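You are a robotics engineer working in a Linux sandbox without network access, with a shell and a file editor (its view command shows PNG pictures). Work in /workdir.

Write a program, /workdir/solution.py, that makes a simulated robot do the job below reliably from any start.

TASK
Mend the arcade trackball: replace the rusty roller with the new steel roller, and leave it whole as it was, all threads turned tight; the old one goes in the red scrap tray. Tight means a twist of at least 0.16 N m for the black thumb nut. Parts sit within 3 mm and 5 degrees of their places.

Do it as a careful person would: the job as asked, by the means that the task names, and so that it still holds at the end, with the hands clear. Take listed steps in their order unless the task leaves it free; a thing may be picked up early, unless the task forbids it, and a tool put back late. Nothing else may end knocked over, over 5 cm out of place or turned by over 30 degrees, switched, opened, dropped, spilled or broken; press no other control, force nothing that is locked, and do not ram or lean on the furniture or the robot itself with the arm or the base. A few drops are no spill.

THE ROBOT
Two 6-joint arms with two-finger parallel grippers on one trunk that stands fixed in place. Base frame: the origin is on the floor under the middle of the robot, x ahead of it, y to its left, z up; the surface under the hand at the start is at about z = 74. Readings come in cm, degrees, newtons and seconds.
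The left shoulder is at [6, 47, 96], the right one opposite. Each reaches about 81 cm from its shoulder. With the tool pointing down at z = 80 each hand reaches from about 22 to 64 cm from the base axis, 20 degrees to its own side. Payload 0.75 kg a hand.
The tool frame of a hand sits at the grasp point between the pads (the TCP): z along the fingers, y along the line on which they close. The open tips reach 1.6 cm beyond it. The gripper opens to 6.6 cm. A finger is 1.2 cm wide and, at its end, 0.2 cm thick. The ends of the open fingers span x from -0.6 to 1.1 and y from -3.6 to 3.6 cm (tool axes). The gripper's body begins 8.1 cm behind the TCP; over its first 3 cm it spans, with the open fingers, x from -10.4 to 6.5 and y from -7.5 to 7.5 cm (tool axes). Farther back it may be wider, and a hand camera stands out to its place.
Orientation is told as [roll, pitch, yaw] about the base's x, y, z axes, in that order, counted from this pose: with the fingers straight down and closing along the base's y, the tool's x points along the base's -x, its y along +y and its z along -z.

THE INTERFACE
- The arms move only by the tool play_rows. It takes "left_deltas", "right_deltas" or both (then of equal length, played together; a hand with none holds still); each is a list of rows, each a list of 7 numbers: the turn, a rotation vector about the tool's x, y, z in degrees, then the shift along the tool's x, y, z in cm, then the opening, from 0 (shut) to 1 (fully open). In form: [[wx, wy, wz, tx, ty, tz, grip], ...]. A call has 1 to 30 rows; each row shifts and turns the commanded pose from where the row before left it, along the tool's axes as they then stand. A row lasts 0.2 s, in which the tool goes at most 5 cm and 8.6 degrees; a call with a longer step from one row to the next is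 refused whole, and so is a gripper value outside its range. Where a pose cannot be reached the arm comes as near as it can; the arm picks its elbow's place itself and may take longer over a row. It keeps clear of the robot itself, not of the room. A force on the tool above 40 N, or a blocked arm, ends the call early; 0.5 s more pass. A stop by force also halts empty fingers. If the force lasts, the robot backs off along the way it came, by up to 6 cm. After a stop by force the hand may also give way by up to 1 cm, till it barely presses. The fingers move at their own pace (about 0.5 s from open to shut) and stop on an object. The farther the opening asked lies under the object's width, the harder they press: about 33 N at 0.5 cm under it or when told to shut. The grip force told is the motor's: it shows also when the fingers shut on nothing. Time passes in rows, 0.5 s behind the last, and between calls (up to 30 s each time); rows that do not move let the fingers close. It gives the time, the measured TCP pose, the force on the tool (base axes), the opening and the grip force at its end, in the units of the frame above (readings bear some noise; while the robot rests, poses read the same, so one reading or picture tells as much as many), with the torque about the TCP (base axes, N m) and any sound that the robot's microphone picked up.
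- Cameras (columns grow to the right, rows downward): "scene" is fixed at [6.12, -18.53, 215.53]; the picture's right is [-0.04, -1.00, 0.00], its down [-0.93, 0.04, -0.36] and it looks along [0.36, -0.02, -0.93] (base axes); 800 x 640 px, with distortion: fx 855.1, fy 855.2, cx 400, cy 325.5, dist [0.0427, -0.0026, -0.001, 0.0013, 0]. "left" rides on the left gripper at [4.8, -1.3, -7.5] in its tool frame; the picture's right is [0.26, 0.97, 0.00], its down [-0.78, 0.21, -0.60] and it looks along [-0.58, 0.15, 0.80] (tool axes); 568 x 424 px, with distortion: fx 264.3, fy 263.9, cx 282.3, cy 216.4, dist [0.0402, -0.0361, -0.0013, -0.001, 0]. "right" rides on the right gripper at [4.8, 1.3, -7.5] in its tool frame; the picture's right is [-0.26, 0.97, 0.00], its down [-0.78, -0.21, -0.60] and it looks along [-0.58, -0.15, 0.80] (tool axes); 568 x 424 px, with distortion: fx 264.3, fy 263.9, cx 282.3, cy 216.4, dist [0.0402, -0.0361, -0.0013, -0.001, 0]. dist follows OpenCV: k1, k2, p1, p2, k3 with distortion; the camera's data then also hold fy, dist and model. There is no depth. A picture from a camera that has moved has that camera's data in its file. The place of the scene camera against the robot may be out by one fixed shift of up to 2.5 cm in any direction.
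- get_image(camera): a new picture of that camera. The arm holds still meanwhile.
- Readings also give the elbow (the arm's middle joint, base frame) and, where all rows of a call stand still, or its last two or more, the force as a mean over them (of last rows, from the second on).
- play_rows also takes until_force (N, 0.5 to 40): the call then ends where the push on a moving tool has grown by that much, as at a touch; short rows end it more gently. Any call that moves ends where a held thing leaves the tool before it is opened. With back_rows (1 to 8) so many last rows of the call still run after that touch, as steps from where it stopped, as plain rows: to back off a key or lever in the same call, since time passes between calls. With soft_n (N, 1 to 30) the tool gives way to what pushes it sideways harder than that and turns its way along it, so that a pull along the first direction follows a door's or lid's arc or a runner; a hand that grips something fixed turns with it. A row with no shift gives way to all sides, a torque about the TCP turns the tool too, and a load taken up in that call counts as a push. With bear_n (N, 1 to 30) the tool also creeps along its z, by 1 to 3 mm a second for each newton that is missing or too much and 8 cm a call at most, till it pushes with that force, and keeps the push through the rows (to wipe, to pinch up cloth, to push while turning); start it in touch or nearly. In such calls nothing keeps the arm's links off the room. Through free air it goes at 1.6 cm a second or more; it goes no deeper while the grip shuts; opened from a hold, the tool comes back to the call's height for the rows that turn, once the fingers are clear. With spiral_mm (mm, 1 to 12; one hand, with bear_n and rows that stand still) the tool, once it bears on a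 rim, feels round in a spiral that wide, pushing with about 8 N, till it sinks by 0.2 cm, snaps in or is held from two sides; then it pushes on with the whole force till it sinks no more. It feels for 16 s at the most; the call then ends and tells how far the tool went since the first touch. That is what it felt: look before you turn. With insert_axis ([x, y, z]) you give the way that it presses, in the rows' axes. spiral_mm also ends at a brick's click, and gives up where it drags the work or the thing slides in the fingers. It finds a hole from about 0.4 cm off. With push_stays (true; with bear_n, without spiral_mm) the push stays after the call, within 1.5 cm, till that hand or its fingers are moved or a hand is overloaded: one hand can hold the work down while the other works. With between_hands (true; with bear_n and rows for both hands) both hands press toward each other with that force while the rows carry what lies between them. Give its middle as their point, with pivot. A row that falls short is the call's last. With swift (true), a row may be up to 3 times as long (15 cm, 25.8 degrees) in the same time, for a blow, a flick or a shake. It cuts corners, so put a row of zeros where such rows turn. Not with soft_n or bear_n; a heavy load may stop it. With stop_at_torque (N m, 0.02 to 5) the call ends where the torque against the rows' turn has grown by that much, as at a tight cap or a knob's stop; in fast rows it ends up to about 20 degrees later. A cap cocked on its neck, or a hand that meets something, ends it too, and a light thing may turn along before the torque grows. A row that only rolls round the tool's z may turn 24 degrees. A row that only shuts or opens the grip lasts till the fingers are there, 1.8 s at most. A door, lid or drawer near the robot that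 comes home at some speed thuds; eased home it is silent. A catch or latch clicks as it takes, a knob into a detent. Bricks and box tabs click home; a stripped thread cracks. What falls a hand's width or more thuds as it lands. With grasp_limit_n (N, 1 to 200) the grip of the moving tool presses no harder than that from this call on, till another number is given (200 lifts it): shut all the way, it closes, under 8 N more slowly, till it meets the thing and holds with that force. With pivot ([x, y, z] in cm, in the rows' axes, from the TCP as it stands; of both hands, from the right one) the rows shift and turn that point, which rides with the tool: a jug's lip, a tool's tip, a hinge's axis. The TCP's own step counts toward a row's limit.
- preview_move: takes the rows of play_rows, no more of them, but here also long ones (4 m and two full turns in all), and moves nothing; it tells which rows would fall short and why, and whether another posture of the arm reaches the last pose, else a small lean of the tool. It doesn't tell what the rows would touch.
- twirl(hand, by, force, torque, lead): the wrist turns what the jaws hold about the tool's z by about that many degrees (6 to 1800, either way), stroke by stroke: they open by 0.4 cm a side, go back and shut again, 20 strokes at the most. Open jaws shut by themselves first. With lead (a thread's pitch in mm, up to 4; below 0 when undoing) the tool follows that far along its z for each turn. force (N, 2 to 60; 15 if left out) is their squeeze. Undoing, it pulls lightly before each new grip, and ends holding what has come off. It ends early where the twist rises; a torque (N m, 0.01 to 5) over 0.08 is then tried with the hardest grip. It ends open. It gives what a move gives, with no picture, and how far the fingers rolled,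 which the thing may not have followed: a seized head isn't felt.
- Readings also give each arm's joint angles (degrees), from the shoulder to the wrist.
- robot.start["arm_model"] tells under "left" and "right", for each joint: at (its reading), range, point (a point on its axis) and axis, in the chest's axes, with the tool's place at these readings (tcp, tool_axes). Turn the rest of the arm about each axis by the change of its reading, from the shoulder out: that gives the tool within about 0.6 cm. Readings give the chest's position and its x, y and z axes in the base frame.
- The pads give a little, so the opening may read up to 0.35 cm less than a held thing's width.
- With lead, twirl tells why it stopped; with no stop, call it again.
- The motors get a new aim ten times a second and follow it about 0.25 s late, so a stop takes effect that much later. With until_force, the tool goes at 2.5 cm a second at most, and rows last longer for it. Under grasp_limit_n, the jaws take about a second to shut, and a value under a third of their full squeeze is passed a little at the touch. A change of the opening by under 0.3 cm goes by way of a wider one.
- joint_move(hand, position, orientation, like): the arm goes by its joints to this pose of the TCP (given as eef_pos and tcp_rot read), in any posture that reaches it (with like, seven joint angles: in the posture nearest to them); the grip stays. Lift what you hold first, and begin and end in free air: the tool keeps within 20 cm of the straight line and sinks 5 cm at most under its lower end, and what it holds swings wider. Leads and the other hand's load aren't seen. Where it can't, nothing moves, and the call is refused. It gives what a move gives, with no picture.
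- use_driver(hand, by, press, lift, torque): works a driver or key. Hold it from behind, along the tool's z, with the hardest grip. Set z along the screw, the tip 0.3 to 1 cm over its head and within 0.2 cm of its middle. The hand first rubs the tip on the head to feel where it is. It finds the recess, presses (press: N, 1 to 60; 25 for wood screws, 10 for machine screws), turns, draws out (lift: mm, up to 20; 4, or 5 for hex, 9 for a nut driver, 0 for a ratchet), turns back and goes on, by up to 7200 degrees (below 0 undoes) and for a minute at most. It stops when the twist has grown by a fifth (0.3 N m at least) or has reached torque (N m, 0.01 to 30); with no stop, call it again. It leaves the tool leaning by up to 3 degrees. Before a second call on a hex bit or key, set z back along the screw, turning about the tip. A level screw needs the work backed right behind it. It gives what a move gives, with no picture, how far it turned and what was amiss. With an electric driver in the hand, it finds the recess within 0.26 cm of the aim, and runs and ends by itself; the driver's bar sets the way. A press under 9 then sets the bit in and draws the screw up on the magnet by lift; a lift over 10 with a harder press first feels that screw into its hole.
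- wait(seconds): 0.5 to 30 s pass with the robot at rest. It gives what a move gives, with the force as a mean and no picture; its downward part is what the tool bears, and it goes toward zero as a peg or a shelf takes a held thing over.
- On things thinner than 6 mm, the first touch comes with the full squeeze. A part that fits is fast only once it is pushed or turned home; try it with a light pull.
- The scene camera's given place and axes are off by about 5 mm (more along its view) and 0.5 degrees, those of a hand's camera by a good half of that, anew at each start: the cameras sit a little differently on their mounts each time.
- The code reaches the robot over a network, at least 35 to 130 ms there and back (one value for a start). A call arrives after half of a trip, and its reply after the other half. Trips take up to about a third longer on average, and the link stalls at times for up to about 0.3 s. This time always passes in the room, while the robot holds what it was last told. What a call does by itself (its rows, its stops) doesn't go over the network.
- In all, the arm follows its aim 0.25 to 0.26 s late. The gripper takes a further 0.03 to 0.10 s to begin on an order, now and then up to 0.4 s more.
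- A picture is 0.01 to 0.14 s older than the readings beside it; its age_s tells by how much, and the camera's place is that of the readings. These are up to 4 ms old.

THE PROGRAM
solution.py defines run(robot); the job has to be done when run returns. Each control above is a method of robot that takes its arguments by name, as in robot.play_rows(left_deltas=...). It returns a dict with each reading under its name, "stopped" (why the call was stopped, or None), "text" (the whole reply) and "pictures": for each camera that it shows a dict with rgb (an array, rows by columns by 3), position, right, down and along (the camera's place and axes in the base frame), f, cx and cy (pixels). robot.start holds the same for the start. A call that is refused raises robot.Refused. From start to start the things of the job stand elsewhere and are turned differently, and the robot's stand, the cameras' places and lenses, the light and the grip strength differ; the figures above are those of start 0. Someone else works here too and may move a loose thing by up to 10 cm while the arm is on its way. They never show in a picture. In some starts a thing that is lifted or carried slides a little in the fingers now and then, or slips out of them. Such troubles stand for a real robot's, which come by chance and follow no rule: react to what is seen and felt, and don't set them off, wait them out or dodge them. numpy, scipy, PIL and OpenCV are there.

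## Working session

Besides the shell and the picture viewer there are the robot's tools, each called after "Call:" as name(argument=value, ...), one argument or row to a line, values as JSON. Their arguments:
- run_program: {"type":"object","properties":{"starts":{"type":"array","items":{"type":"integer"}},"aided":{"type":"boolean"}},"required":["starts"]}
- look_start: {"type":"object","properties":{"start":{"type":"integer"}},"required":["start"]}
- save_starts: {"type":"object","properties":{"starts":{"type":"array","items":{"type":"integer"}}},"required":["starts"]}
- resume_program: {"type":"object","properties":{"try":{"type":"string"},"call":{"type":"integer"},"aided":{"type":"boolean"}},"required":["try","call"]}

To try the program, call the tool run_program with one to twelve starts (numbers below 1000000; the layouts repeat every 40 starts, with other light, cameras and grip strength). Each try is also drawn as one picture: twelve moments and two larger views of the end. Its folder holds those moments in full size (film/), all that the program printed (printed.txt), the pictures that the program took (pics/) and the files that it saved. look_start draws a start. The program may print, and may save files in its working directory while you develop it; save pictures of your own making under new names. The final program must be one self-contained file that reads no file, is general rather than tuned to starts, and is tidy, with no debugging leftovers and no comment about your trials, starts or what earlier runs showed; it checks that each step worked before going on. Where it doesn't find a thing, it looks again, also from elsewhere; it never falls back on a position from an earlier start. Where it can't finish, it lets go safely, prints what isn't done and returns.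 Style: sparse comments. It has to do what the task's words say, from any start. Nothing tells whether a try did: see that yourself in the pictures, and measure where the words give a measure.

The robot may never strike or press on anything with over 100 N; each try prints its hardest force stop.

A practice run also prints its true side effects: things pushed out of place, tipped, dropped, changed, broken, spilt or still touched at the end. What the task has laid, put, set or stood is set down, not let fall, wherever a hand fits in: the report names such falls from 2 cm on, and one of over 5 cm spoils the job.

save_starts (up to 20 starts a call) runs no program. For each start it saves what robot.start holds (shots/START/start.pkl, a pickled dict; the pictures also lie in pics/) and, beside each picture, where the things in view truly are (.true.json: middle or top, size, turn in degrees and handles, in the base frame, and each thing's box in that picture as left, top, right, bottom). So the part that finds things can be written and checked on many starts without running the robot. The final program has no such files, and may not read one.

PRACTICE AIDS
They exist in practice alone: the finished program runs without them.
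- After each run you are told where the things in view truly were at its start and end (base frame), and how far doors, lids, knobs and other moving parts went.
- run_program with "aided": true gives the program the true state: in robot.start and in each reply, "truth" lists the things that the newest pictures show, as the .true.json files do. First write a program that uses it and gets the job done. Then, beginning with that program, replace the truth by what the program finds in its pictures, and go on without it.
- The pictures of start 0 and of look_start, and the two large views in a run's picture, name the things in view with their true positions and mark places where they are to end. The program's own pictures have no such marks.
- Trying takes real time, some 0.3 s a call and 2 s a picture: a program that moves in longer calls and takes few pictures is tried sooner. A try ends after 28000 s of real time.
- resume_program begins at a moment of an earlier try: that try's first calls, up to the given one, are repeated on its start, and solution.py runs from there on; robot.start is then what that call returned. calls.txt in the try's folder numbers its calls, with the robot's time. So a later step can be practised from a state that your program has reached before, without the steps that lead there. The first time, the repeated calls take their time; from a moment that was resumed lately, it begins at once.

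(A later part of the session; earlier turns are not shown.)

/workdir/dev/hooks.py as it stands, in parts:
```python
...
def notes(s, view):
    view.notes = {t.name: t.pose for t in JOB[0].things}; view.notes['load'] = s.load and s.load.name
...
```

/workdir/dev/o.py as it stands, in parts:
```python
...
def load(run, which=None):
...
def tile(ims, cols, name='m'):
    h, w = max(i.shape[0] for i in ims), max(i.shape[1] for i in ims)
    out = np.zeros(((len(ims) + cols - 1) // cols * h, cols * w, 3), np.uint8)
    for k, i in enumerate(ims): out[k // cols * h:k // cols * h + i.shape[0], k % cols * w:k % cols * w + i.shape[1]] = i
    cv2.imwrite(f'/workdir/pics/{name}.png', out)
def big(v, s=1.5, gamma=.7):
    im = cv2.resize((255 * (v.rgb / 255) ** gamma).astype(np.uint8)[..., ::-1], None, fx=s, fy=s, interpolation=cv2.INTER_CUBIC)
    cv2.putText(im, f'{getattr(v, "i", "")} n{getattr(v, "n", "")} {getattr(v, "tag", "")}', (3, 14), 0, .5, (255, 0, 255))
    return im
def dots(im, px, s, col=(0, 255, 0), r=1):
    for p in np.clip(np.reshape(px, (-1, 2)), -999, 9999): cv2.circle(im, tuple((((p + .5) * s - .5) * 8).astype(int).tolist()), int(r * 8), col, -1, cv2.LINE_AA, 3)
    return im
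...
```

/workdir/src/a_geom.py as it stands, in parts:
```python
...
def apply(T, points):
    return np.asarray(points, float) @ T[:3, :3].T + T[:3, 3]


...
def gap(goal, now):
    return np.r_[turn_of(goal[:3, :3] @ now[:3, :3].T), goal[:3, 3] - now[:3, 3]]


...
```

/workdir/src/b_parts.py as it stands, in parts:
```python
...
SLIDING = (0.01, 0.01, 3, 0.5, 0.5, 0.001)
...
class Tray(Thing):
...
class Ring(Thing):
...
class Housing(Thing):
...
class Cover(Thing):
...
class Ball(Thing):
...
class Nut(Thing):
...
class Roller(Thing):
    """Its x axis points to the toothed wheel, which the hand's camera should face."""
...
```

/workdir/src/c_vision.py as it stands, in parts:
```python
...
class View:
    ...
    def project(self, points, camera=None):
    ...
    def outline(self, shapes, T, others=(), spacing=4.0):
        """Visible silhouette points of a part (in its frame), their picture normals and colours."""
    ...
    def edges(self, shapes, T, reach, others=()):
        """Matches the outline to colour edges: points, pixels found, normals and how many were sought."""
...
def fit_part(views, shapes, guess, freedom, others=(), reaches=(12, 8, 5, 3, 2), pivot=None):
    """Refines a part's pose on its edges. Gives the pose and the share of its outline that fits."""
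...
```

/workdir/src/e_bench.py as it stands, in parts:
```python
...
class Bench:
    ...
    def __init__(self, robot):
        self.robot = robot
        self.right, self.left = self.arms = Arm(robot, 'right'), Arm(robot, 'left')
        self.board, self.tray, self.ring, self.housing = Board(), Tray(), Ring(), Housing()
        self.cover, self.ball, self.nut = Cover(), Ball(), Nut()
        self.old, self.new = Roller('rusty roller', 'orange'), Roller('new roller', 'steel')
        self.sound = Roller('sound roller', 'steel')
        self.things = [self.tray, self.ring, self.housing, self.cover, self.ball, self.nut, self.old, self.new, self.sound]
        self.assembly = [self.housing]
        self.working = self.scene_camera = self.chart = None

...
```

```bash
            arm.go(thing.pose @ grasp @ frame(Z * depth), 0.08, pace=0.4 - depth / 4)

    def pick(self, arm, thing, hold):
        self.reach_for(arm, thing, hold)
        if abs(arm.grip(0, grasp_limit_n=200) - thing.width) > 0.3:
            raise Mishap(f'the fingers missed the {thing.name}')
        arm.load, arm.hold = thing, inv(arm.pose) @ thing.pose
        arm.move(raised(arm.pose, 1.5), pace=0.4)

    def check_hold(self, arm, view):
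        """Sees how the load really sits in the fingers."""
        thing, pivot = arm.load, arm.pose @ frame(PINCH)
        fits = []
        for angle, slide in itertools.product((0, -15, 15, -35, 35), (0, 0.5)):
            guess = pivot @ twist([0, angle, 0, 0, 0, slide]) @ inv(pivot) @ arm.pose @ arm.hold
            fits.append(fit_part([view], thing.shapes, guess, PINCHED, self.bodies(), pivot=pivot))
        pose, share = max(fits, key=lambda fit: fit[1] + 0.15 * (fit is fits[0]))
        if share > GOOD_FIT:
            thing.pose, arm.hold = pose, inv(arm.pose) @ pose

    def hover(self, arm, host, seat, height):
        """Brings the load exactly over a seat. Gives the tool pose that would have it seated."""
        thing = arm.load
        self.travel(arm, raised(self.stance(arm, thing, host.pose @ seat, arm.hold), height + 2))
        for _ in range(2):
            view = arm.look()
            self.check_hold(arm, view)
            if host is not self.board and len(view.outline(host.shapes, host.pose, self.bodies())[0]) > 40:
                if not self.track(host, [view]):
                    raise Mishap(f'the {host.name} is not where it was')
            tool = self.stance(arm, thing, host.pose @ seat, arm.hold)
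            arm.go(raised(tool, height), 0.05, pace=0.6)
        return tool

    def release(self, arm, opening):
        arm.load = None
        arm.grip(max(opening, arm.width))
        arm.move(arm.pose @ frame(Z * -3.5), pace=0.7)

    def place(self, arm, host, seat):
        thing = arm.load
        tool = self.hover(arm, host, seat, 1.4)
        arm.move(raised(tool, 0.03), pace=0.25, touching=True)
        self.release(arm, thing.opening)
        thing.pose = host.pose @ seat

    def recover(self, mishap, *things):
        """Backs away after a mishap and finds out where things are now."""
        print(f'Trying again: {mishap}.')
        arm = self.working
        if arm and not arm.load:
            self.release(arm, arm.width + 0.8)
        for thing in things:
            if not (arm and thing is arm.load) and thing is not self.board:
                self.find(thing)

    def route(self, thing, host, seat):
        """Arm, hold, host and seat for a thing's next move: straight there, or first to where it can be taken anew."""
        goal = host.pose @ seat
        here, there = self.grasp_costs(thing, thing.pose), self.grasp_costs(thing, goal)
        if isinstance(thing, Roller) and (here + there).min() > here.min() + there.min() + 35:
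            middle = (self.right.shoulder + self.left.shoulder) / 2 + self.right.base[:3, :3] @ X * 35
            goal = self.free_spot(thing, middle * [1, 1, 0], heading(goal[:3, 0]), self.arms)
            host, seat, there = self.board, inv(self.board.pose) @ goal, self.grasp_costs(thing, goal)
        return (*self.choose(thing, here, there), host, seat)

    def bring(self, thing, host, seat, within):
        """Moves a thing onto a seat of a host, until it is seen to sit there."""
        self.unmount(thing)
        mishap, target = None, (host, seat)
        for _ in range(TRIES):
            try:
                if mishap:
                    self.recover(mishap, host, thing)
                if not (self.working and self.working.load):
                    arm, hold, *target = self.route(thing, host, seat)
                    self.pick(arm, thing, hold)
                self.place(self.working, *target)
                mishap, views = None, self.find(thing)
                if host is not self.board:
                    self.track(host, views)
                if thing.distance_from(host.pose @ seat) < within:
                    return
            except Mishap as trouble:
                mishap = trouble
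        raise Stuck(f'the {thing.name} could not be set in its place')

    def set_aside(self, thing):
        point = thing.pose[:3, 3] * [1, 1, 0]
        spot = self.free_spot(thing, point, heading(thing.pose[:3, 0]), [self.nearest(point)])
        self.bring(thing, self.board, inv(self.board.pose) @ spot, 2.5)

E
cat > src/f_job.py <<'E'

# ---------------------------------------------------------------- the job

THREAD_PITCH = 0.1
THREAD_LENGTH = 0.57
GENTLE_GRIP, FULL_GRIP = 15, 200
TIGHT = 0.3


class Job(Bench):
    """Takes the trackball apart, swaps the roller and puts it together again."""

    def nut_height(self):
        return (self.nut.pose - self.cover.pose @ Cover.nut_seat)[2, 3]

    def nut_hold(self, *poses):
        loose = raised(self.cover.pose @ Cover.nut_seat, 1)
        return self.choose(self.nut, *[self.grasp_costs(self.nut, pose) for pose in (loose, *poses)])

    def stroke(self, arm, hold):
        """Half the angle of one stroke; a leaning hand has less room to swivel."""
        return np.interp(np.degrees(np.arccos(min(-hold[2, 2], 1))), (0, 4, 10, 20), (70, 50, 38, 27))

    def swivel(self, arm, middle, start, end, height=0.0, **options):
        """Swings the hand about the stud; `middle` is the tool's pose at angle zero, in the nut's frame."""
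        angles = np.linspace(start, end, int(abs(end - start) / 7) + 2)[1:]
        arm.follow([self.nut.pose @ flat(Z * height, angle) @ middle for angle in angles], fine=True, **options)

    def twist_felt(self, arm):
        return arm.reply[arm.side + '_wrist_torque'][2]

    def grip_nut(self, arm, middle, start, end, force):
        """Swings the open fingers back round the nut and shuts them on it."""
        arm.grip(Nut.opening)
        self.swivel(arm, middle, start, end)
        self.swivel(arm, middle, end, end)
        if abs(arm.grip(0, grasp_limit_n=force) - Nut.width) > 0.3:
            raise Mishap('the fingers missed the thumb nut')

    def reach_nut(self):
        arm, hold = self.nut_hold()
        middle = inv(self.nut.pose) @ self.stance(arm, self.nut, self.nut.pose, hold)
        self.reach_for(arm, self.nut, hold, self.cover)
        return arm, middle, self.stroke(arm, hold)

    def spin_nut(self, way, force):
        """Turns the nut about once round, up (1) or down (-1) its thread, and ends holding it."""
        arm, middle, half = self.reach_nut()
        for count in range(int(np.ceil(170 / half))):
            self.grip_nut(arm, middle, way * half * (count > 0), -way * half, GENTLE_GRIP if count else force)
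            height = np.clip(self.nut_height() + way * 0.95 * THREAD_PITCH * half / 180, 0, THREAD_LENGTH)
            self.nut.pose = raised(self.nut.pose, height - self.nut_height())
            self.swivel(arm, middle, -way * half, way * half, touching=True)
            if way < 0 and self.twist_felt(arm) > TIGHT / 2:
                self.nut.pose = self.cover.pose @ Cover.nut_seat
                break
        return arm, middle, way * half

    def nut_is_free(self, arm, middle, angle):
        """Pulls lightly on the held nut."""
        before = apply(arm.pose, PINCH)[2]
        for height in (0.15, 0.35, 0.55):
            self.swivel(arm, middle, angle, angle, height, touching=True)
        free = apply(arm.pose, PINCH)[2] - before > 0.25 and arm.reply[arm.side + '_contact_force'][2] > -3.5
        if not free:
            self.swivel(arm, middle, angle, angle, touching=True)
        return free

    def unscrew_nut(self):
        for _ in range(14):
            arm, middle, angle = self.spin_nut(1, FULL_GRIP)
            if self.nut_height() > THREAD_LENGTH - 0.01 and self.nut_is_free(arm, middle, angle):
                self.unmount(self.nut)
                arm.grip(0, grasp_limit_n=FULL_GRIP)
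                arm.load, arm.hold = self.nut, inv(middle)
                return self.set_aside(self.nut)
            self.release(arm, Nut.opening)
        raise Stuck('the thumb nut does not come off')

    def start_nut(self):
        """Presses the nut on the stud and turns it till a light pull shows that the thread has taken."""
        seat, mishap = raised(Cover.nut_seat, THREAD_LENGTH), None
        for offset in [np.zeros(3)] * 3 + circle(0.15, 0, 4) + circle(0.25, 0, 6):
            try:
                if mishap:
                    self.recover(mishap, self.cover, self.nut)
                if not self.working.load:
                    arm, hold = self.nut_hold(self.nut.pose)
                    self.pick(arm, self.nut, hold)
                arm, mishap = self.working, None
                tool = self.hover(arm, self.cover, frame(offset) @ seat, 1)
                half, middle, loose = self.stroke(arm, arm.hold), inv(arm.hold), tool @ arm.hold
                arm.go(loose @ flat(Z * 0.4, half) @ middle, 0.04, pace=0.4)
                arm.load, self.nut.pose = None, loose
                for height in (0.2, 0, -0.2, -0.4):
                    self.swivel(arm, middle, half, half, height, touching=True)
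                self.swivel(arm, middle, half, -half, -0.4, touching=True)
                if not self.nut_is_free(arm, middle, -half):
                    self.release(arm, Nut.opening)
                    return self.mount(self.nut, self.cover, seat)
                arm.load = self.nut
                arm.check_load()
            except Mishap as trouble:
                mishap = trouble
        raise Stuck('the thumb nut does not take on its thread')

    def tighten_nut(self):
        while self.nut_height() > 0.01:
            arm = self.spin_nut(-1, GENTLE_GRIP)[0]
            self.release(arm, Nut.opening)
        tight = 0
        for _ in range(20):
            arm, middle, half = self.reach_nut()
            self.grip_nut(arm, middle, 0, half, FULL_GRIP)
            for angle in np.arange(half, -half, -4):
                self.swivel(arm, middle, angle, angle - 4, touching=True)
                if self.twist_felt(arm) > TIGHT:
                    break
            tight = tight + 1 if self.twist_felt(arm) > TIGHT else 0
            self.release(arm, Nut.opening)
            if tight == 2:
                return
        raise Stuck('the thumb nut does not come tight')

    def rest_ball(self):
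        if norm((self.new.pose - self.ring.pose)[:2, 3]) < 9:
            self.set_aside(self.new)
        self.bring(self.ball, self.ring, Ring.seat, 0.5)

    def scrap_roller(self):
        views = self.find(self.housing)
        body = np.linspace(-X, X, 9) * 1.5
        rust = [colour_at(views, 'orange', apply(self.housing.pose @ seat, body)).mean() for seat in Housing.roller_seats]
        if max(rust) < 0.3:
            raise Stuck('neither roller looks rusty')
        self.empty_seat = Housing.roller_seats[np.argmax(rust)]
        self.mount(self.sound, self.housing, Housing.roller_seats[np.argmin(rust)])
        self.mount(self.old, self.housing, self.empty_seat)
        yaw = heading((inv(self.tray.pose) @ self.old.pose)[:3, 0])
        self.bring(self.old, self.tray, flat(Z * Tray.deck, yaw) @ Roller.resting, 3)

    def install(self, thing, seat):
        self.find(self.housing)
        self.bring(thing, self.housing, seat, 0.25)
        self.mount(thing, self.housing, seat)

    def steps(self):
        return [('find the parts', self.survey),
                ('take off the thumb nut', self.unscrew_nut),
                ('take off the cover', lambda: self.set_aside(self.cover)),
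                ('take out the ball', self.rest_ball),
                ('put the rusty roller in the scrap tray', self.scrap_roller),
                ('seat the new roller', lambda: self.install(self.new, self.empty_seat)),
                ('seat the ball', lambda: self.install(self.ball, Housing.ball_seat)),
                ('seat the cover', lambda: self.install(self.cover, Housing.cover_seat)),
                ('start the thumb nut', self.start_nut),
                ('tighten the thumb nut', self.tighten_nut)]

    def clear_hands(self):
        arm = self.working
        if arm and arm.load:
            self.set_aside(arm.load)
        elif arm and arm.opening < FULL_OPENING:
            self.release(arm, arm.width + 0.8)
        if self.working:
            self.park(self.working)


def run(robot):
    job = Job(robot)
    steps = job.steps()
    try:
        while steps:
            steps[0][1]()
            print('Done:', steps.pop(0)[0])
    except (Stuck, robot.Refused) as trouble:
        print(f'Stopped, because {trouble}. Not done:', '; '.join(name for name, _ in steps))
    try:
        job.clear_hands()
    except (Stuck, robot.Refused) as trouble:
        print(f'The hands could not be drawn back, because {trouble}.')
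E
sed -i 's/^FINGERS_DOWN = np.diag.*/&\nTABLE_HEIGHT = 74\nTRIES = 7/' src/a_geom.py
cat > dev/hooks.py <<'E'

def wrap_method(cls, name, after=None, before=None):
    f = getattr(cls, name)
    def g(self, *a, **k):
        old = TAG[0]
        if before: before(self, *a, **k)
        try: out = f(self, *a, **k)
        finally: TAG[0] = old
        if after: after(self, out, *a, **k)
        return out
    setattr(cls, name, g)
def err(thing, pose=None):
    T = true_pose(thing.name)
    if T is None: return ''
    P = thing.pose if pose is None else pose
    d = (P - T)[:3, 3]
    ang = '' if thing.name in ('ball', 'thumb nut', 'ball rest') else ' y%.0f' % wrap(heading(P[:3, 0]) - heading(T[:3, 0]))
    tilt = np.degrees(np.arcsin(P[2, 0])) if 'roller' in thing.name else np.degrees(np.arccos(min(P[2, 2], 1)))
    return f"err{d}{ang} t{tilt:.0f}/{TRUTH[NAMES[thing.name]]['tilt'] if thing.name in NAMES else ''}"
SHARES = []
_fit = fit_part
def fit_part(*a, **k):
    out = _fit(*a, **k); SHARES.append(round(out[1], 2)); return out
def shares():
    s = ' '.join('%.2f' % x for x in SHARES); SHARES.clear(); return s
def tag(t):
    TAG[0] = t; SHARES.clear()
def P(*a): print(NCALL[0], *a)
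def felt(arm): return f"w{arm.width} F{arm.reply[arm.side + '_contact_force']} tz{arm.reply[arm.side + '_wrist_torque'][2]}"
JOB = []
wrap_method(Bench, '__init__', lambda s, o, *a: JOB.append(s))
def notes(s, view):
    view.notes = {t.name: t.pose for t in JOB[0].things}; view.notes['load'] = s.load and s.load.name
wrap_method(Arm, 'look', notes)
wrap_method(Arm, 'fit_to_edges', lambda s, o, v, *a: len(v) > 3 and P('cal', s.side, '%.2f' % o))
wrap_method(Bench, 'inspect', lambda s, o, t, g: P('  inspect', t.name, shares(), o and (t.pose[:3, 3], err(t))), lambda s, t, g: tag('inspect ' + t.name))
wrap_method(Bench, 'track', lambda s, o, t, v: P('    track', t.name, shares(), err(t)), lambda s, t, v: SHARES.clear())
wrap_method(Bench, 'check_hold', lambda s, o, a, v: P('    hold', a.load.name, shares()[:4], gap(a.hold, HOLD[0]), err(a.load)), lambda s, a, v: (SHARES.clear(), HOLD.__setitem__(0, a.hold)))
HOLD = [None]
wrap_method(Bench, 'choose', lambda s, o, t, *c: (t is not s.nut or len(c) > 1) and P('  choose', t.name, o[0].side, ['%.0f' % x.ravel()[sum(c).argmin()] for x in c], ['%.0f' % x.min() for x in c]))
wrap_method(Bench, 'reach_for', None, lambda s, a, t, *r: tag('reach ' + t.name))
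wrap_method(Bench, 'pick', lambda s, o, a, t, h: P('  picked', t.name, felt(a), 'lean %.0f roll %.0f' % (norm(a.attitude(a.pose)[0]), a.attitude(a.pose)[1])))
wrap_method(Bench, 'hover', None, lambda s, a, *r: tag('hover ' + a.load.name))
wrap_method(Bench, 'release', None, lambda s, a, *r: a.load and P('  release', a.load.name, felt(a), a.load.pose[:3, 3]))
STROKES = []
def sw(s, o, a, m, a0, a1, h=0, **k):
    if k.get('touching') and a0 != a1: STROKES.append('%d' % round(100 * s.twist_felt(a)))
wrap_method(Job, 'swivel', sw)
def strokes(s, a, *r):
    if STROKES: P('  twist', *STROKES, 'h%.2f' % s.nut_height(), felt(a), apply(a.pose, PINCH) - s.nut.pose[:3, 3], tr('nut', 'cover')); STROKES.clear()
wrap_method(Job, 'release', None, strokes)
Z0 = [0]
wrap_method(Job, 'nut_is_free', lambda s, o, a, *r: P('  pull', o, 'rise %.2f' % (apply(a.pose, PINCH)[2] - Z0[0]), felt(a), tr('nut')),
            lambda s, a, *r: (Z0.__setitem__(0, apply(a.pose, PINCH)[2]), strokes(s, a)))
def verdict():
    H = true_pose('housing')
    if H is None: return
    J = JOB[0]
    print('END housing', gap(H, HOME)[2:5], *[f"{n} {gap(true_pose(n), H @ s)[2 if n in ('cover', 'new roller') else 3:]}" for n, s in (('new roller', Housing.roller_seats[0]), ('ball', Housing.ball_seat), ('cover', Housing.cover_seat), ('thumb nut', Housing.cover_seat @ Cover.nut_seat))])
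E
cat > dev/m20.py <<'E'

_run = run
def run(robot):
    import time, traceback
    t0 = time.time(); robot = Spy(robot)
    try: _run(robot)
    except Exception: print(traceback.format_exc()[-900:])
    verdict(); dump(JOB[0].arms)
    print('calls', NCALL[0], 'pics', len(LOG), 'real %.0f cpu %.0f' % (time.time() - t0, time.process_time()), 'sim', JOB[0].right.reply['time'])
E
sed -i "s|open('dev/t1.py').read()|open('dev/t1.py').read() + open('dev/hooks.py').read()|" dev/mk.py
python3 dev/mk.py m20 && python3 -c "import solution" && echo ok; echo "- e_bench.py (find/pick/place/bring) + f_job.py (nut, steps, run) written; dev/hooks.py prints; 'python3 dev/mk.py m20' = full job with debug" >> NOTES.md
```

```text
ok
```

Call:
run_program(
  starts=[5,6],
  aided=true,
)

```text
start 5: the program ran to its end; ended at 640 s after 381 calls; force stops 0; side effects: none; picture: runs/030_start5/film.png
truly, at the start (base frame, cm): new steel roller middle [43.6, -18.5, 75.7], turned -144.0 degrees; large yellow ball middle [46.0, -4.0, 79.6], turned -90.0 degrees; cream trackball cover middle [46.9, -4.0, 80.7], turned -90.0 degrees; black thumb nut middle [51.6, -4.0, 82.0], turned -90.0 degrees; red scrap tray top [47.5, 27.0, 75.2], turned -90.0 degrees; red scrap tray middle [47.5, 27.0, 76.0], turned -90.0 degrees; arcade trackball housing middle [46.9, -4.0, 78.3], turned -90.0 degrees; blue work board middle [53.5, -4.0, 75.4], turned -90.0 degrees; red trackball ball middle [46.4, 51.2, 76.4], turned -16.0 degrees; small white dish middle [46.4, 51.2, 75.0], turned -16.0 degrees
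truly, at the end (base frame, cm): new steel roller middle [43.5, -18.4, 75.7], turned -145.0 degrees; large yellow ball middle [46.2, -3.8, 79.6], turned -88.0 degrees; cream trackball cover middle [47.1, -3.8, 80.7], turned -88.0 degrees; black thumb nut middle [57.8, -10.7, 75.5], turned 12.0 degrees; red scrap tray top [47.5, 27.0, 75.2], turned -90.0 degrees; red trackball ball middle [46.4, 51.2, 76.4], turned -16.0 degrees; small white dish middle [46.4, 51.2, 75.0], turned -16.0 degrees; red scrap tray middle [47.5, 27.0, 76.0], turned -90.0 degrees
 right 0.90
58 cal left 0.91
67   inspect scrap tray 0.87 0.88 0.29 0.14 (array([ 1.57, 31.06, -0.  ]), 'err[ 0.07  0.06 -0.  ] y0 t0/0')
77   inspect ball rest 0.66 0.65 0.07 0.07 (array([  8.97, -18.53,   0.  ]), 'err[-0.03 -0.13  0.  ] t0/')
86   inspect new roller 0.60 0.61 0.12 0.09 (array([ -2.09, -14.36,   0.9 ]), 'err[ 0.07 -0.03  0.03] y-0 t5/5')
Done: find the parts
89     track cover 0.89 err[-0.03  0.   -0.01] y-0 t0/0
100     track cover 0.81 err[-0.05  0.02 -0.01] y0 t0/0
134   twist -5 -6 -4 -3 -5 0 h0.11 w2.5 F[4.3, 2.6, 4.5] tz0.0 [0.04 0.07 0.02] cream cover [46.8, -3.9, 80.7] y-90.0 t0 | black nut [51.6, -4.0, 82.1] y-57.0 t0
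139     track cover 0.93 err[-0.01 -0.03 -0.01] y0 t0/0
148     track cover 0.91 err[-0.02 -0.04 -0.01] y0 t0/0
188   twist -7 -2 -2 -2 -3 -7 h0.21 w2.42 F[-3.1, -3.3, -3.6] tz-0.07 [ 0.05 -0.34 -0.21] cream cover [46.9, -3.9, 80.7] y-89.0 t0 | black nut [51.7, -3.9, 82.2] y-29.0 t0
193     track cover 0.92 err[-0.01  0.06 -0.01] y-0 t0/0
203     track cover 0.89 err[-0.04  0.02 -0.01] y-0 t0/0
237   twist -8 2 -1 2 3 -6 h0.31 w2.44 F[1.3, 1.1, 0.1] tz-0.06 [ 0.1  -0.05  0.14] cream cover [46.9, -3.8, 80.7] y-89.0 t0 | black nut [51.7, -3.8, 82.3] y1.0 t0
242     track cover 0.95 err[ 0.05 -0.05 -0.01] y0 t0/0
254     track cover 0.81 err[ 0.04 -0.05 -0.01] y0 t0/0
288   twist -3 -7 0 0 -7 -10 h0.42 w2.48 F[-4.3, -3.3, -0.3] tz-0.1 [ 0.03 -0.17 -0.15] cream cover [47.0, -3.8, 80.7] y-89.0 t0 | black nut [51.8, -3.7, 82.4] y34.0 t0
293     track cover 0.92 err[ 0.05 -0.06 -0.01] y0 t0/0
301     track cover 0.87 err[ 0.03 -0.06 -0.01] y0 t0/0
334   twist 4 -5 1 -4 -5 -6 h0.52 w2.5 F[-0.1, -0.2, 1.4] tz-0.06 [-0.02 -0.1  -0.23] cream cover [47.0, -3.8, 80.7] y-89.0 t0 | black nut [51.8, -3.7, 82.5] y62.0 t0
339     track cover 0.88 err[ 0.07 -0.03 -0.01] y0 t0/0
347     track cover 0.88 err[ 0.04 -0.02 -0.01] y0 t0/0
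Stopped, because the fingers missed the thumb nut. Not done: take off the thumb nut; take off the cover; take out the ball; put the rusty roller in the scrap tray; seat the new roller; seat the ball; seat the cover; start the thumb nut; tighten the thumb nut
378   twist 1 0 -7 1 h0.57 w0.0 F[1.9, 2.5, 0.4] tz0.0 [-0.09  0.    0.15] cream cover [47.1, -3.8, 80.7] y-88.0 t0 | black nut [57.8, -10.7, 75.5] y12.0 t0
END housing [2.   0.25 0.17] new roller [-56.96  -0.06 -12.81  -1.43] ball [-0.05  0.03 -0.  ] cover [0.   0.   0.   0.01] thumb nut [ 5.95 -7.07 -6.5 ]
calls 381 pics 40 real 798 cpu 16 sim 639.9

start 6: the program ran to its end; ended at 1417 s after 858 calls; force stops 3, the hardest at 43 N; side effects: none; picture: runs/030_start6/film.png
truly, at the start (base frame, cm): new steel roller middle [40.8, -26.0, 75.7], turned 95.0 degrees; steel roller middle [47.8, -11.5, 77.1], turned 0.0 degrees; large yellow ball middle [46.0, -14.0, 79.6], turned -90.0 degrees; cream trackball cover middle [46.8, -14.0, 80.7], turned -90.0 degrees; black thumb nut middle [51.6, -14.0, 82.0], turned -90.0 degrees; red scrap tray top [47.5, 17.0, 75.2], turned -90.0 degrees; red scrap tray middle [47.5, 17.0, 76.0], turned -90.0 degrees; arcade trackball housing middle [46.9, -14.0, 78.3], turned -90.0 degrees; blue work board middle [53.5, -14.0, 75.4], turned -90.0 degrees; red trackball ball middle [42.3, 37.6, 76.4], turned 0.0 degrees; small white dish middle [42.3, 37.6, 75.0], turned 0.0 degrees
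truly, at the end (base frame, cm): new steel roller middle [43.7, -15.9, 77.1], turned -91.0 degrees; steel roller middle [48.1, -11.7, 77.1], turned -1.0 degrees; large yellow ball middle [55.0, -32.5, 77.9], turned -109.0 degrees; cream trackball cover middle [56.1, -44.0, 76.9], turned -91.0 degrees; black thumb nut middle [56.8, -23.0, 75.5], turned 171.0 degrees; rusty roller middle [47.8, 16.7, 76.1], turned -89.0 degrees; red scrap tray top [47.5, 17.0, 75.2], turned -90.0 degrees; red scrap tray middle [47.5, 17.0, 76.0], turned -90.0 degrees; arcade trackball housing middle [47.0, -14.2, 78.3], turned -91.0 degrees
roller right ['72', '2'] ['72', '1']
660     track new roller 0.30 err[ 0.19  5.59 -0.49] y-90 t3/68
672     track new roller 0.21 err[ 0.19  5.49 -0.49] y-90 t3/68
Trying again: the new roller is not where it was.
683   inspect housing 0.80 0.80 0.10 0.10 (array([ 0.18, -0.23,  0.  ]), 'err[ 0.03 -0.05  0.  ] y-0 t0/0')
692   inspect new roller 0.28 0.16 0.27 0.13 (array([-2.18,  3.85,  1.9 ]), 'err[ 0.22  5.45 -0.4 ] y-86 t3/68')
692   choose new roller right ['77', '1'] ['74', '1']
695     track new roller 0.30 err[ 0.23  5.51 -0.4 ] y-87 t3/68
707     track new roller 0.28 err[ 0.19  5.63 -0.4 ] y-90 t3/68
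  ! 709 ['stopped in row 3 (right hand): the force on the tool passed its limit at 40 N (the readings are from after the stop); the commanded pose is now the measured one']
Trying again: the right arm stopped short: stopped in row 3 (right hand): the force on the tool passed its limit at 40 N (the readings are from after the stop); the commanded pose is now the measured one.
720   inspect housing 0.76 0.76 0.30 0.22 (array([ 0.18, -0.22,  0.  ]), 'err[ 0.03 -0.03  0.  ] y-0 t0/0')
729   inspect new roller 0.26 0.10 0.12 0.20 (array([-2.17,  3.83,  1.93]), 'err[ 0.22  5.43 -0.37] y-85 t3/68')
729   choose new roller right ['77', '1'] ['75', '1']
732     track new roller 0.28 err[ 0.25  5.55 -0.37] y-85 t3/68
  ! 739 ['stopped in row 3 (right hand): the force on the tool passed its limit at 43 N (the readings are from after the stop); the commanded pose is now the measured one']
Trying again: the right arm stopped short: stopped in row 3 (right hand): the force on the tool passed its limit at 43 N (the readings are from after the stop); the commanded pose is now the measured one.
750   inspect housing 0.79 0.79 0.14 0.09 (array([ 0.18, -0.18,  0.  ]), 'err[0.03 0.   0.  ] y-0 t0/0')
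759   inspect new roller 0.24 0.12 0.19 0.15 None
789   inspect new roller 0.04 0.08 0.11 0.12 None
798   inspect new roller 0.16 0.25 0.19 0.16 None
807   inspect new roller 0.16 0.23 0.18 0.10 None
839   inspect new roller 0.08 None
848   inspect new roller 0.09 None
857   inspect new roller 0.25 0.23 0.25 0.25 None
Stopped, because the new roller was not found. Not done: seat the new roller; seat the ball; seat the cover; start the thumb nut; tighten the thumb nut
END housing [-1.    0.15 -0.19] new roller [-0.    0.08  0.04 -0.  ] ball [  8.85 -18.31  -1.7 ] cover [  0.     9.1  -29.8   -3.79] thumb nut [ 5.05 -8.72 -6.5 ]
calls 858 pics 162 real 1383 cpu 53 sim 1369.9
```

```bash
cd /workdir && grep -v 'track cover' runs/030_start6/printed.txt | cut -c1-200 | sed -n 1,75p
```

```text
30 cal right 0.85
58 cal left 0.90
67   inspect scrap tray 0.84 0.84 0.45 0.39 (array([ 1.45, 31.09, -0.  ]), 'err[-0.05  0.09 -0.  ] y-0 t0/0')
77   inspect ball rest 0.78 0.78 0.06 0.06 (array([  8.91, -18.51,   0.  ]), 'err[-0.09 -0.11  0.  ] t0/')
86   inspect new roller 0.75 0.76 0.15 0.49 (array([ -5.2 , -12.36,   0.92]), 'err[-0.03 -0.06  0.05] y0 t6/5')
Done: find the parts
115   twist -2 -3 -5 h0.11 w2.42 F[0.0, -0.3, 4.4] tz-0.05 [ 0.04 -0.03  0.26] cream cover [46.9, -14.0, 80.7] y-90.0 t0 | black nut [51.6, -14.0, 82.1] y-37.0 t0
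147   twist -5 -6 -6 h0.22 w2.44 F[-2.2, -2.8, 0.4] tz-0.06 [ 0.   -0.12 -0.03] cream cover [46.9, -14.1, 80.7] y-90.0 t0 | black nut [51.6, -14.1, 82.2] y29.0 t0
176   twist -10 -9 -5 h0.33 w2.51 F[-0.1, -0.6, 6.3] tz-0.05 [ 0.05 -0.09  0.12] cream cover [46.9, -14.1, 80.7] y-90.0 t0 | black nut [51.6, -14.1, 82.3] y90.0 t0
209   twist -8 -6 -5 h0.44 w2.43 F[-2.1, -0.6, 3.2] tz-0.05 [ 0.02 -0.03 -0.02] cream cover [46.9, -14.1, 80.7] y-90.0 t0 | black nut [51.7, -14.1, 82.5] y139.0 t0
242   twist -7 -9 -3 h0.55 w2.42 F[3.3, 2.6, 7.7] tz-0.03 [ 0.03 -0.    0.1 ] cream cover [47.0, -14.2, 80.7] y-91.0 t0 | black nut [51.7, -14.2, 82.6] y-147.0 t1
272   twist 2 -1 -5 h0.57 w2.47 F[5.7, 4.7, 8.8] tz-0.05 [0.01 0.08 0.08] cream cover [47.0, -14.2, 80.7] y-91.0 t0 | black nut [51.8, -14.2, 82.5] y-82.0 t0
276   pull False rise 0.03 w2.47 F[3.5, 3.6, 5.0] tz-0.01 black nut [51.7, -14.3, 82.6] y-82.0 t1
303   twist -1 1 0 h0.57 w2.47 F[0.9, 1.6, 1.5] tz0.0 [0.09 0.06 0.34] cream cover [47.0, -14.2, 80.7] y-91.0 t0 | black nut [51.8, -14.1, 83.0] y-32.0 t2
307   pull False rise -0.22 w2.47 F[3.3, 3.3, 1.9] tz0.03 black nut [51.7, -14.2, 82.8] y-32.0 t2
336   twist -23 -1 -1 h0.57 w2.42 F[2.6, 2.8, 1.2] tz-0.01 [0.11 0.02 0.24] cream cover [47.1, -14.3, 80.7] y-91.0 t0 | black nut [51.8, -13.9, 82.9] y-111.0 t3
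339   pull True rise 0.48 w2.42 F[-4.8, -3.3, -1.3] tz0.03 black nut [51.8, -13.9, 83.4] y-111.0 t3
343     hold thumb nut 0.97 [ 0.03  6.4   0.01 -0.63 -0.09  0.21] err[ 0.28  0.05 -0.32] t6/1
354     hold thumb nut 0.94 [ 0.01  1.31 -0.   -0.    0.   -0.01] err[ 0.36  0.1  -0.29] t1/5
361   release thumb nut w2.37 F[-1.0, -0.3, 2.3] tz0.01 [11.02 -8.98  1.  ]
372   inspect thumb nut 0.70 0.70 0.07 0.08 (array([10.79, -9.07,  0.69]), 'err[-0.01 -0.07 -0.01] t2/0')
Done: take off the thumb nut
372   choose cover right ['1', '0'] ['1', '0']
388   picked cover w0.91 F[-0.4, 0.3, -3.4] tz-0.03 lean 1 roll -36
392     hold cover 0.84 [-0.28  0.05  0.15 -0.01 -0.01 -0.05] err[-0.08  0.04  0.02] y0 t2/1
395     hold cover 0.91 [ 0.1  -0.11 -0.01  0.01 -0.   -0.  ] err[-0.1   0.05  0.  ] y0 t0/0
401   release cover w0.91 F[1.7, 0.0, 1.2] tz0.01 [  9.1  -30.     3.09]
412   inspect cover 0.91 0.91 0.86 (array([  9.15, -30.03,   2.73]), 'err[-0.1  -0.04  0.02] y0 t0/0')
Done: take off the cover
412   choose ball right ['0', '0'] ['0', '0']
415     track ball 0.84 err[ 0.03 -0.01  0.  ] t0/1
423     track ball 0.47 err[ 0.01 -0.    0.  ] t0/1
428   picked ball w5.58 F[-0.7, -0.2, -5.1] tz0.0 lean 1 roll -1
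431     hold ball 0.15 [0. 0. 0. 0. 0. 0.] err[-0.03 -0.01  0.02] t1/0
438     hold ball 0.19 [0. 0. 0. 0. 0. 0.] err[-0.08  0.01  0.03] t0/1
442   release ball w5.58 F[-0.2, -0.8, 0.3] tz0.0 [  9.18 -18.38   3.86]
453   inspect ball 0.35 0.34 0.03 0.00 (array([  8.95, -18.52,   3.07]), 'err[-0.05 -0.02 -0.03] t0/4')
453     track ball rest 0.00 err[-0.09 -0.11  0.  ] t0/
Done: take out the ball
462   inspect housing 0.84 0.84 0.09 0.09 (array([ 0.14, -0.26,  0.  ]), 'err[-0.01  0.02  0.  ] y-0 t0/0')
462   choose rusty roller right ['9', '6'] ['1', '6']
465     track rusty roller 0.51 err[ 0.04 -0.01  0.  ] y0 t0/7
470     track rusty roller 0.38 err[0.04 0.12 0.  ] y-0 t0/7
475   picked rusty roller w1.27 F[0.2, 0.2, -3.5] tz0.0 lean 5 roll 50
478     hold rusty roller 0.42 [ 0.01  0.84  0.19  0.11  0.01 -0.24] err[0.04 0.02 0.18] y-0 t6/5
484     hold rusty roller 0.51 [ 0.03  1.68  0.12  0.04  0.03 -0.14] err[-0.06 -0.07  0.27] y-0 t7/6
493   release rusty roller w1.27 F[-4.8, -6.1, 3.5] tz0.0 [-4.02 13.94  1.36]
504   inspect rusty roller 0.62 0.62 (array([-3.81, 14.09,  0.96]), 'err[-0.01  0.09  0.09] y0 t6/13')
504     track scrap tray 0.53 err[ 0.06  0.34 -0.  ] y-0 t0/0
504   choose rusty roller left ['7', '3'] ['6', '3']
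508     track rusty roller 0.57 err[-0.1   0.1   0.09] y1 t6/13
516     track rusty roller 0.49 err[-0.12  0.1   0.09] y0 t6/13
521   picked rusty roller w1.26 F[0.3, -1.2, -3.0] tz-0.01 lean 3 roll 144
524     hold rusty roller 0.46 [ 0.02 -0.61  0.22 -0.01 -0.06 -0.05] err[-0.12  0.08  0.16] y-1 t5/18
524     track scrap tray 0.95 err[-0.07 -0.04 -0.  ] y0 t0/0
529     hold rusty roller 0.48 [ 0.01  0.15  0.09  0.01 -0.01  0.  ] err[-0.05  0.05  0.14] y-1 t6/18
529     track scrap tray 0.83 err[-0.09  0.08 -0.  ] y-0 t0/0
531   release rusty roller w1.27 F[-1.9, 1.9, 1.4] tz0.03 [ 1.41 31.01  1.57]
542   inspect rusty roller 0.43 0.44 0.23 (array([ 1.79, 31.1 ,  1.31]), 'err[-0.    0.11  0.04] y-1 t6/38')
542     track scrap tray 0.88 err[-0.06  0.1  -0.  ] y-0 t0/0
Done: put the rusty roller in the scrap tray
552   inspect housing 0.73 0.73 0.10 0.08 (array([ 0.14, -0.26,  0.  ]), 'err[-0.01  0.02  0.  ] y-0 t0/0')
552   choose new roller right ['4', '7'] ['4', '1']
555     track new roller 0.79 err[-0.04 -0.07  0.05] y1 t6/5
561     track new roller 0.56 err[-0.1  -0.05  0.05] y1 t6/5
568   picked new roller w1.26 F[-0.1, 1.1, -4.5] tz-0.06 lean 1 roll -114
572     hold new roller 0.51 [ 0.01 -0.57  0.18  0.02 -0.05 -0.11] err[-0.04 -0.03  0.23] y-1 t-1/5
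572     track housing 0.64 err[0.25 0.05 0.  ] y-0 t0/0
578     hold new roller 0.51 [-0.01  0.06 -0.12  0.   -0.02  0.  ] err[-0.08 -0.05  0.24] y-0 t1/5
578     track housing 0.65 err[0.24 0.04 0.  ] y-0 t0/0
586   release new roller w1.27 F[-3.8, -3.5, 12.1] tz0.01 [-1.79 -1.73  3.09]
597   inspect new roller 0.24 0.24 0.16 0.17 None
627   inspect new roller 0.27 0.12 0.18 0.27 (array([-2.2 ,  4.19,  1.51]), 'err[ 0.19  5.89 -0.79] y-90 t2/68')
627     track housing 0.81 err[0.02 0.01 0.  ] y-0 t0/0
627   choose new roller right ['50', '1'] ['50', '1']
```

```bash
cd /workdir && cat >> dev/o.py <<'E'

THINGS = {t.name: t for t in (Tray(), Ring(), Housing(), Cover(), Ball(), Nut(), Roller('rusty roller', 'orange'), Roller('new roller', 'steel'), Roller('sound roller', 'steel'))}
def bodies_of(v): return [(THINGS[n].shapes, T) for n, T in v.notes.items() if n != 'load' and T is not None]
def overlay(v, name, T=None, s=1.5, reach=3, im=None):
    th = THINGS[name]; T = v.notes[name] if T is None else T
    im = big(v, s) if im is None else im
    dots(im, v.project(apply(T, v.outline(th.shapes, T, bodies_of(v))[0])), s, (0, 0, 255), 1.3)
    return dots(im, v.edges(th.shapes, T, reach, bodies_of(v))[1], s, (0, 255, 0), 1.1)
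E
cat > /tmp/a.py <<'E'
exec(open('dev/o.py').read())
V={v.n:v for v in load('030_start6',lambda i,d:d['n'] in (343,423,431,453,572,578,478,597,594,591))}
print(V.keys())
ims=[]
for n,name in ((343,'thumb nut'),(423,'ball'),(431,'ball'),(453,'ball'),(478,'rusty roller'),(572,'housing'),(578,'new roller'),(594,'new roller'),(597,'new roller')):
    v=V[n]; T,sh=fit_part([v],THINGS[name].shapes,v.notes[name],SLIDING,bodies_of(v)); print(n,name,sh,gap(T,v.notes[name]))
    ims.append(overlay(v,name,T,1.3))
tile(ims,3)
E
python3 /tmp/a.py
```

```text
dict_keys([343, 423, 431, 453, 478, 572, 578, 591, 594, 597])
343 thumb nut 0.5945945945945946 [ 0.   -0.   -0.37  0.4   0.16 -0.  ]
423 ball 0.4700854700854701 [-0.    0.   -0.51 -0.01  0.01 -0.  ]
431 ball 0.14285714285714285 [-0.   -0.    0.76  0.24 -0.    0.  ]
453 ball 0.2619047619047619 [ 0.   -0.   -0.02  0.04  0.09 -0.  ]
478 rusty roller 0.34615384615384615 [ 0.   -0.   -1.1   0.06 -0.06  0.  ]
572 housing 0.6373056994818653 [ 0.   -0.   -0.08  0.26  0.02  0.  ]
578 new roller 0.5119047619047619 [-0.    0.    0.33  0.03  0.   -0.  ]
594 new roller 0.24358974358974358 [ 0.   -0.   -0.22  0.18 -0.02 -0.  ]
597 new roller 0.3561643835616438 [-0.    0.   -0.54  0.04 -0.06 -0.  ]
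```

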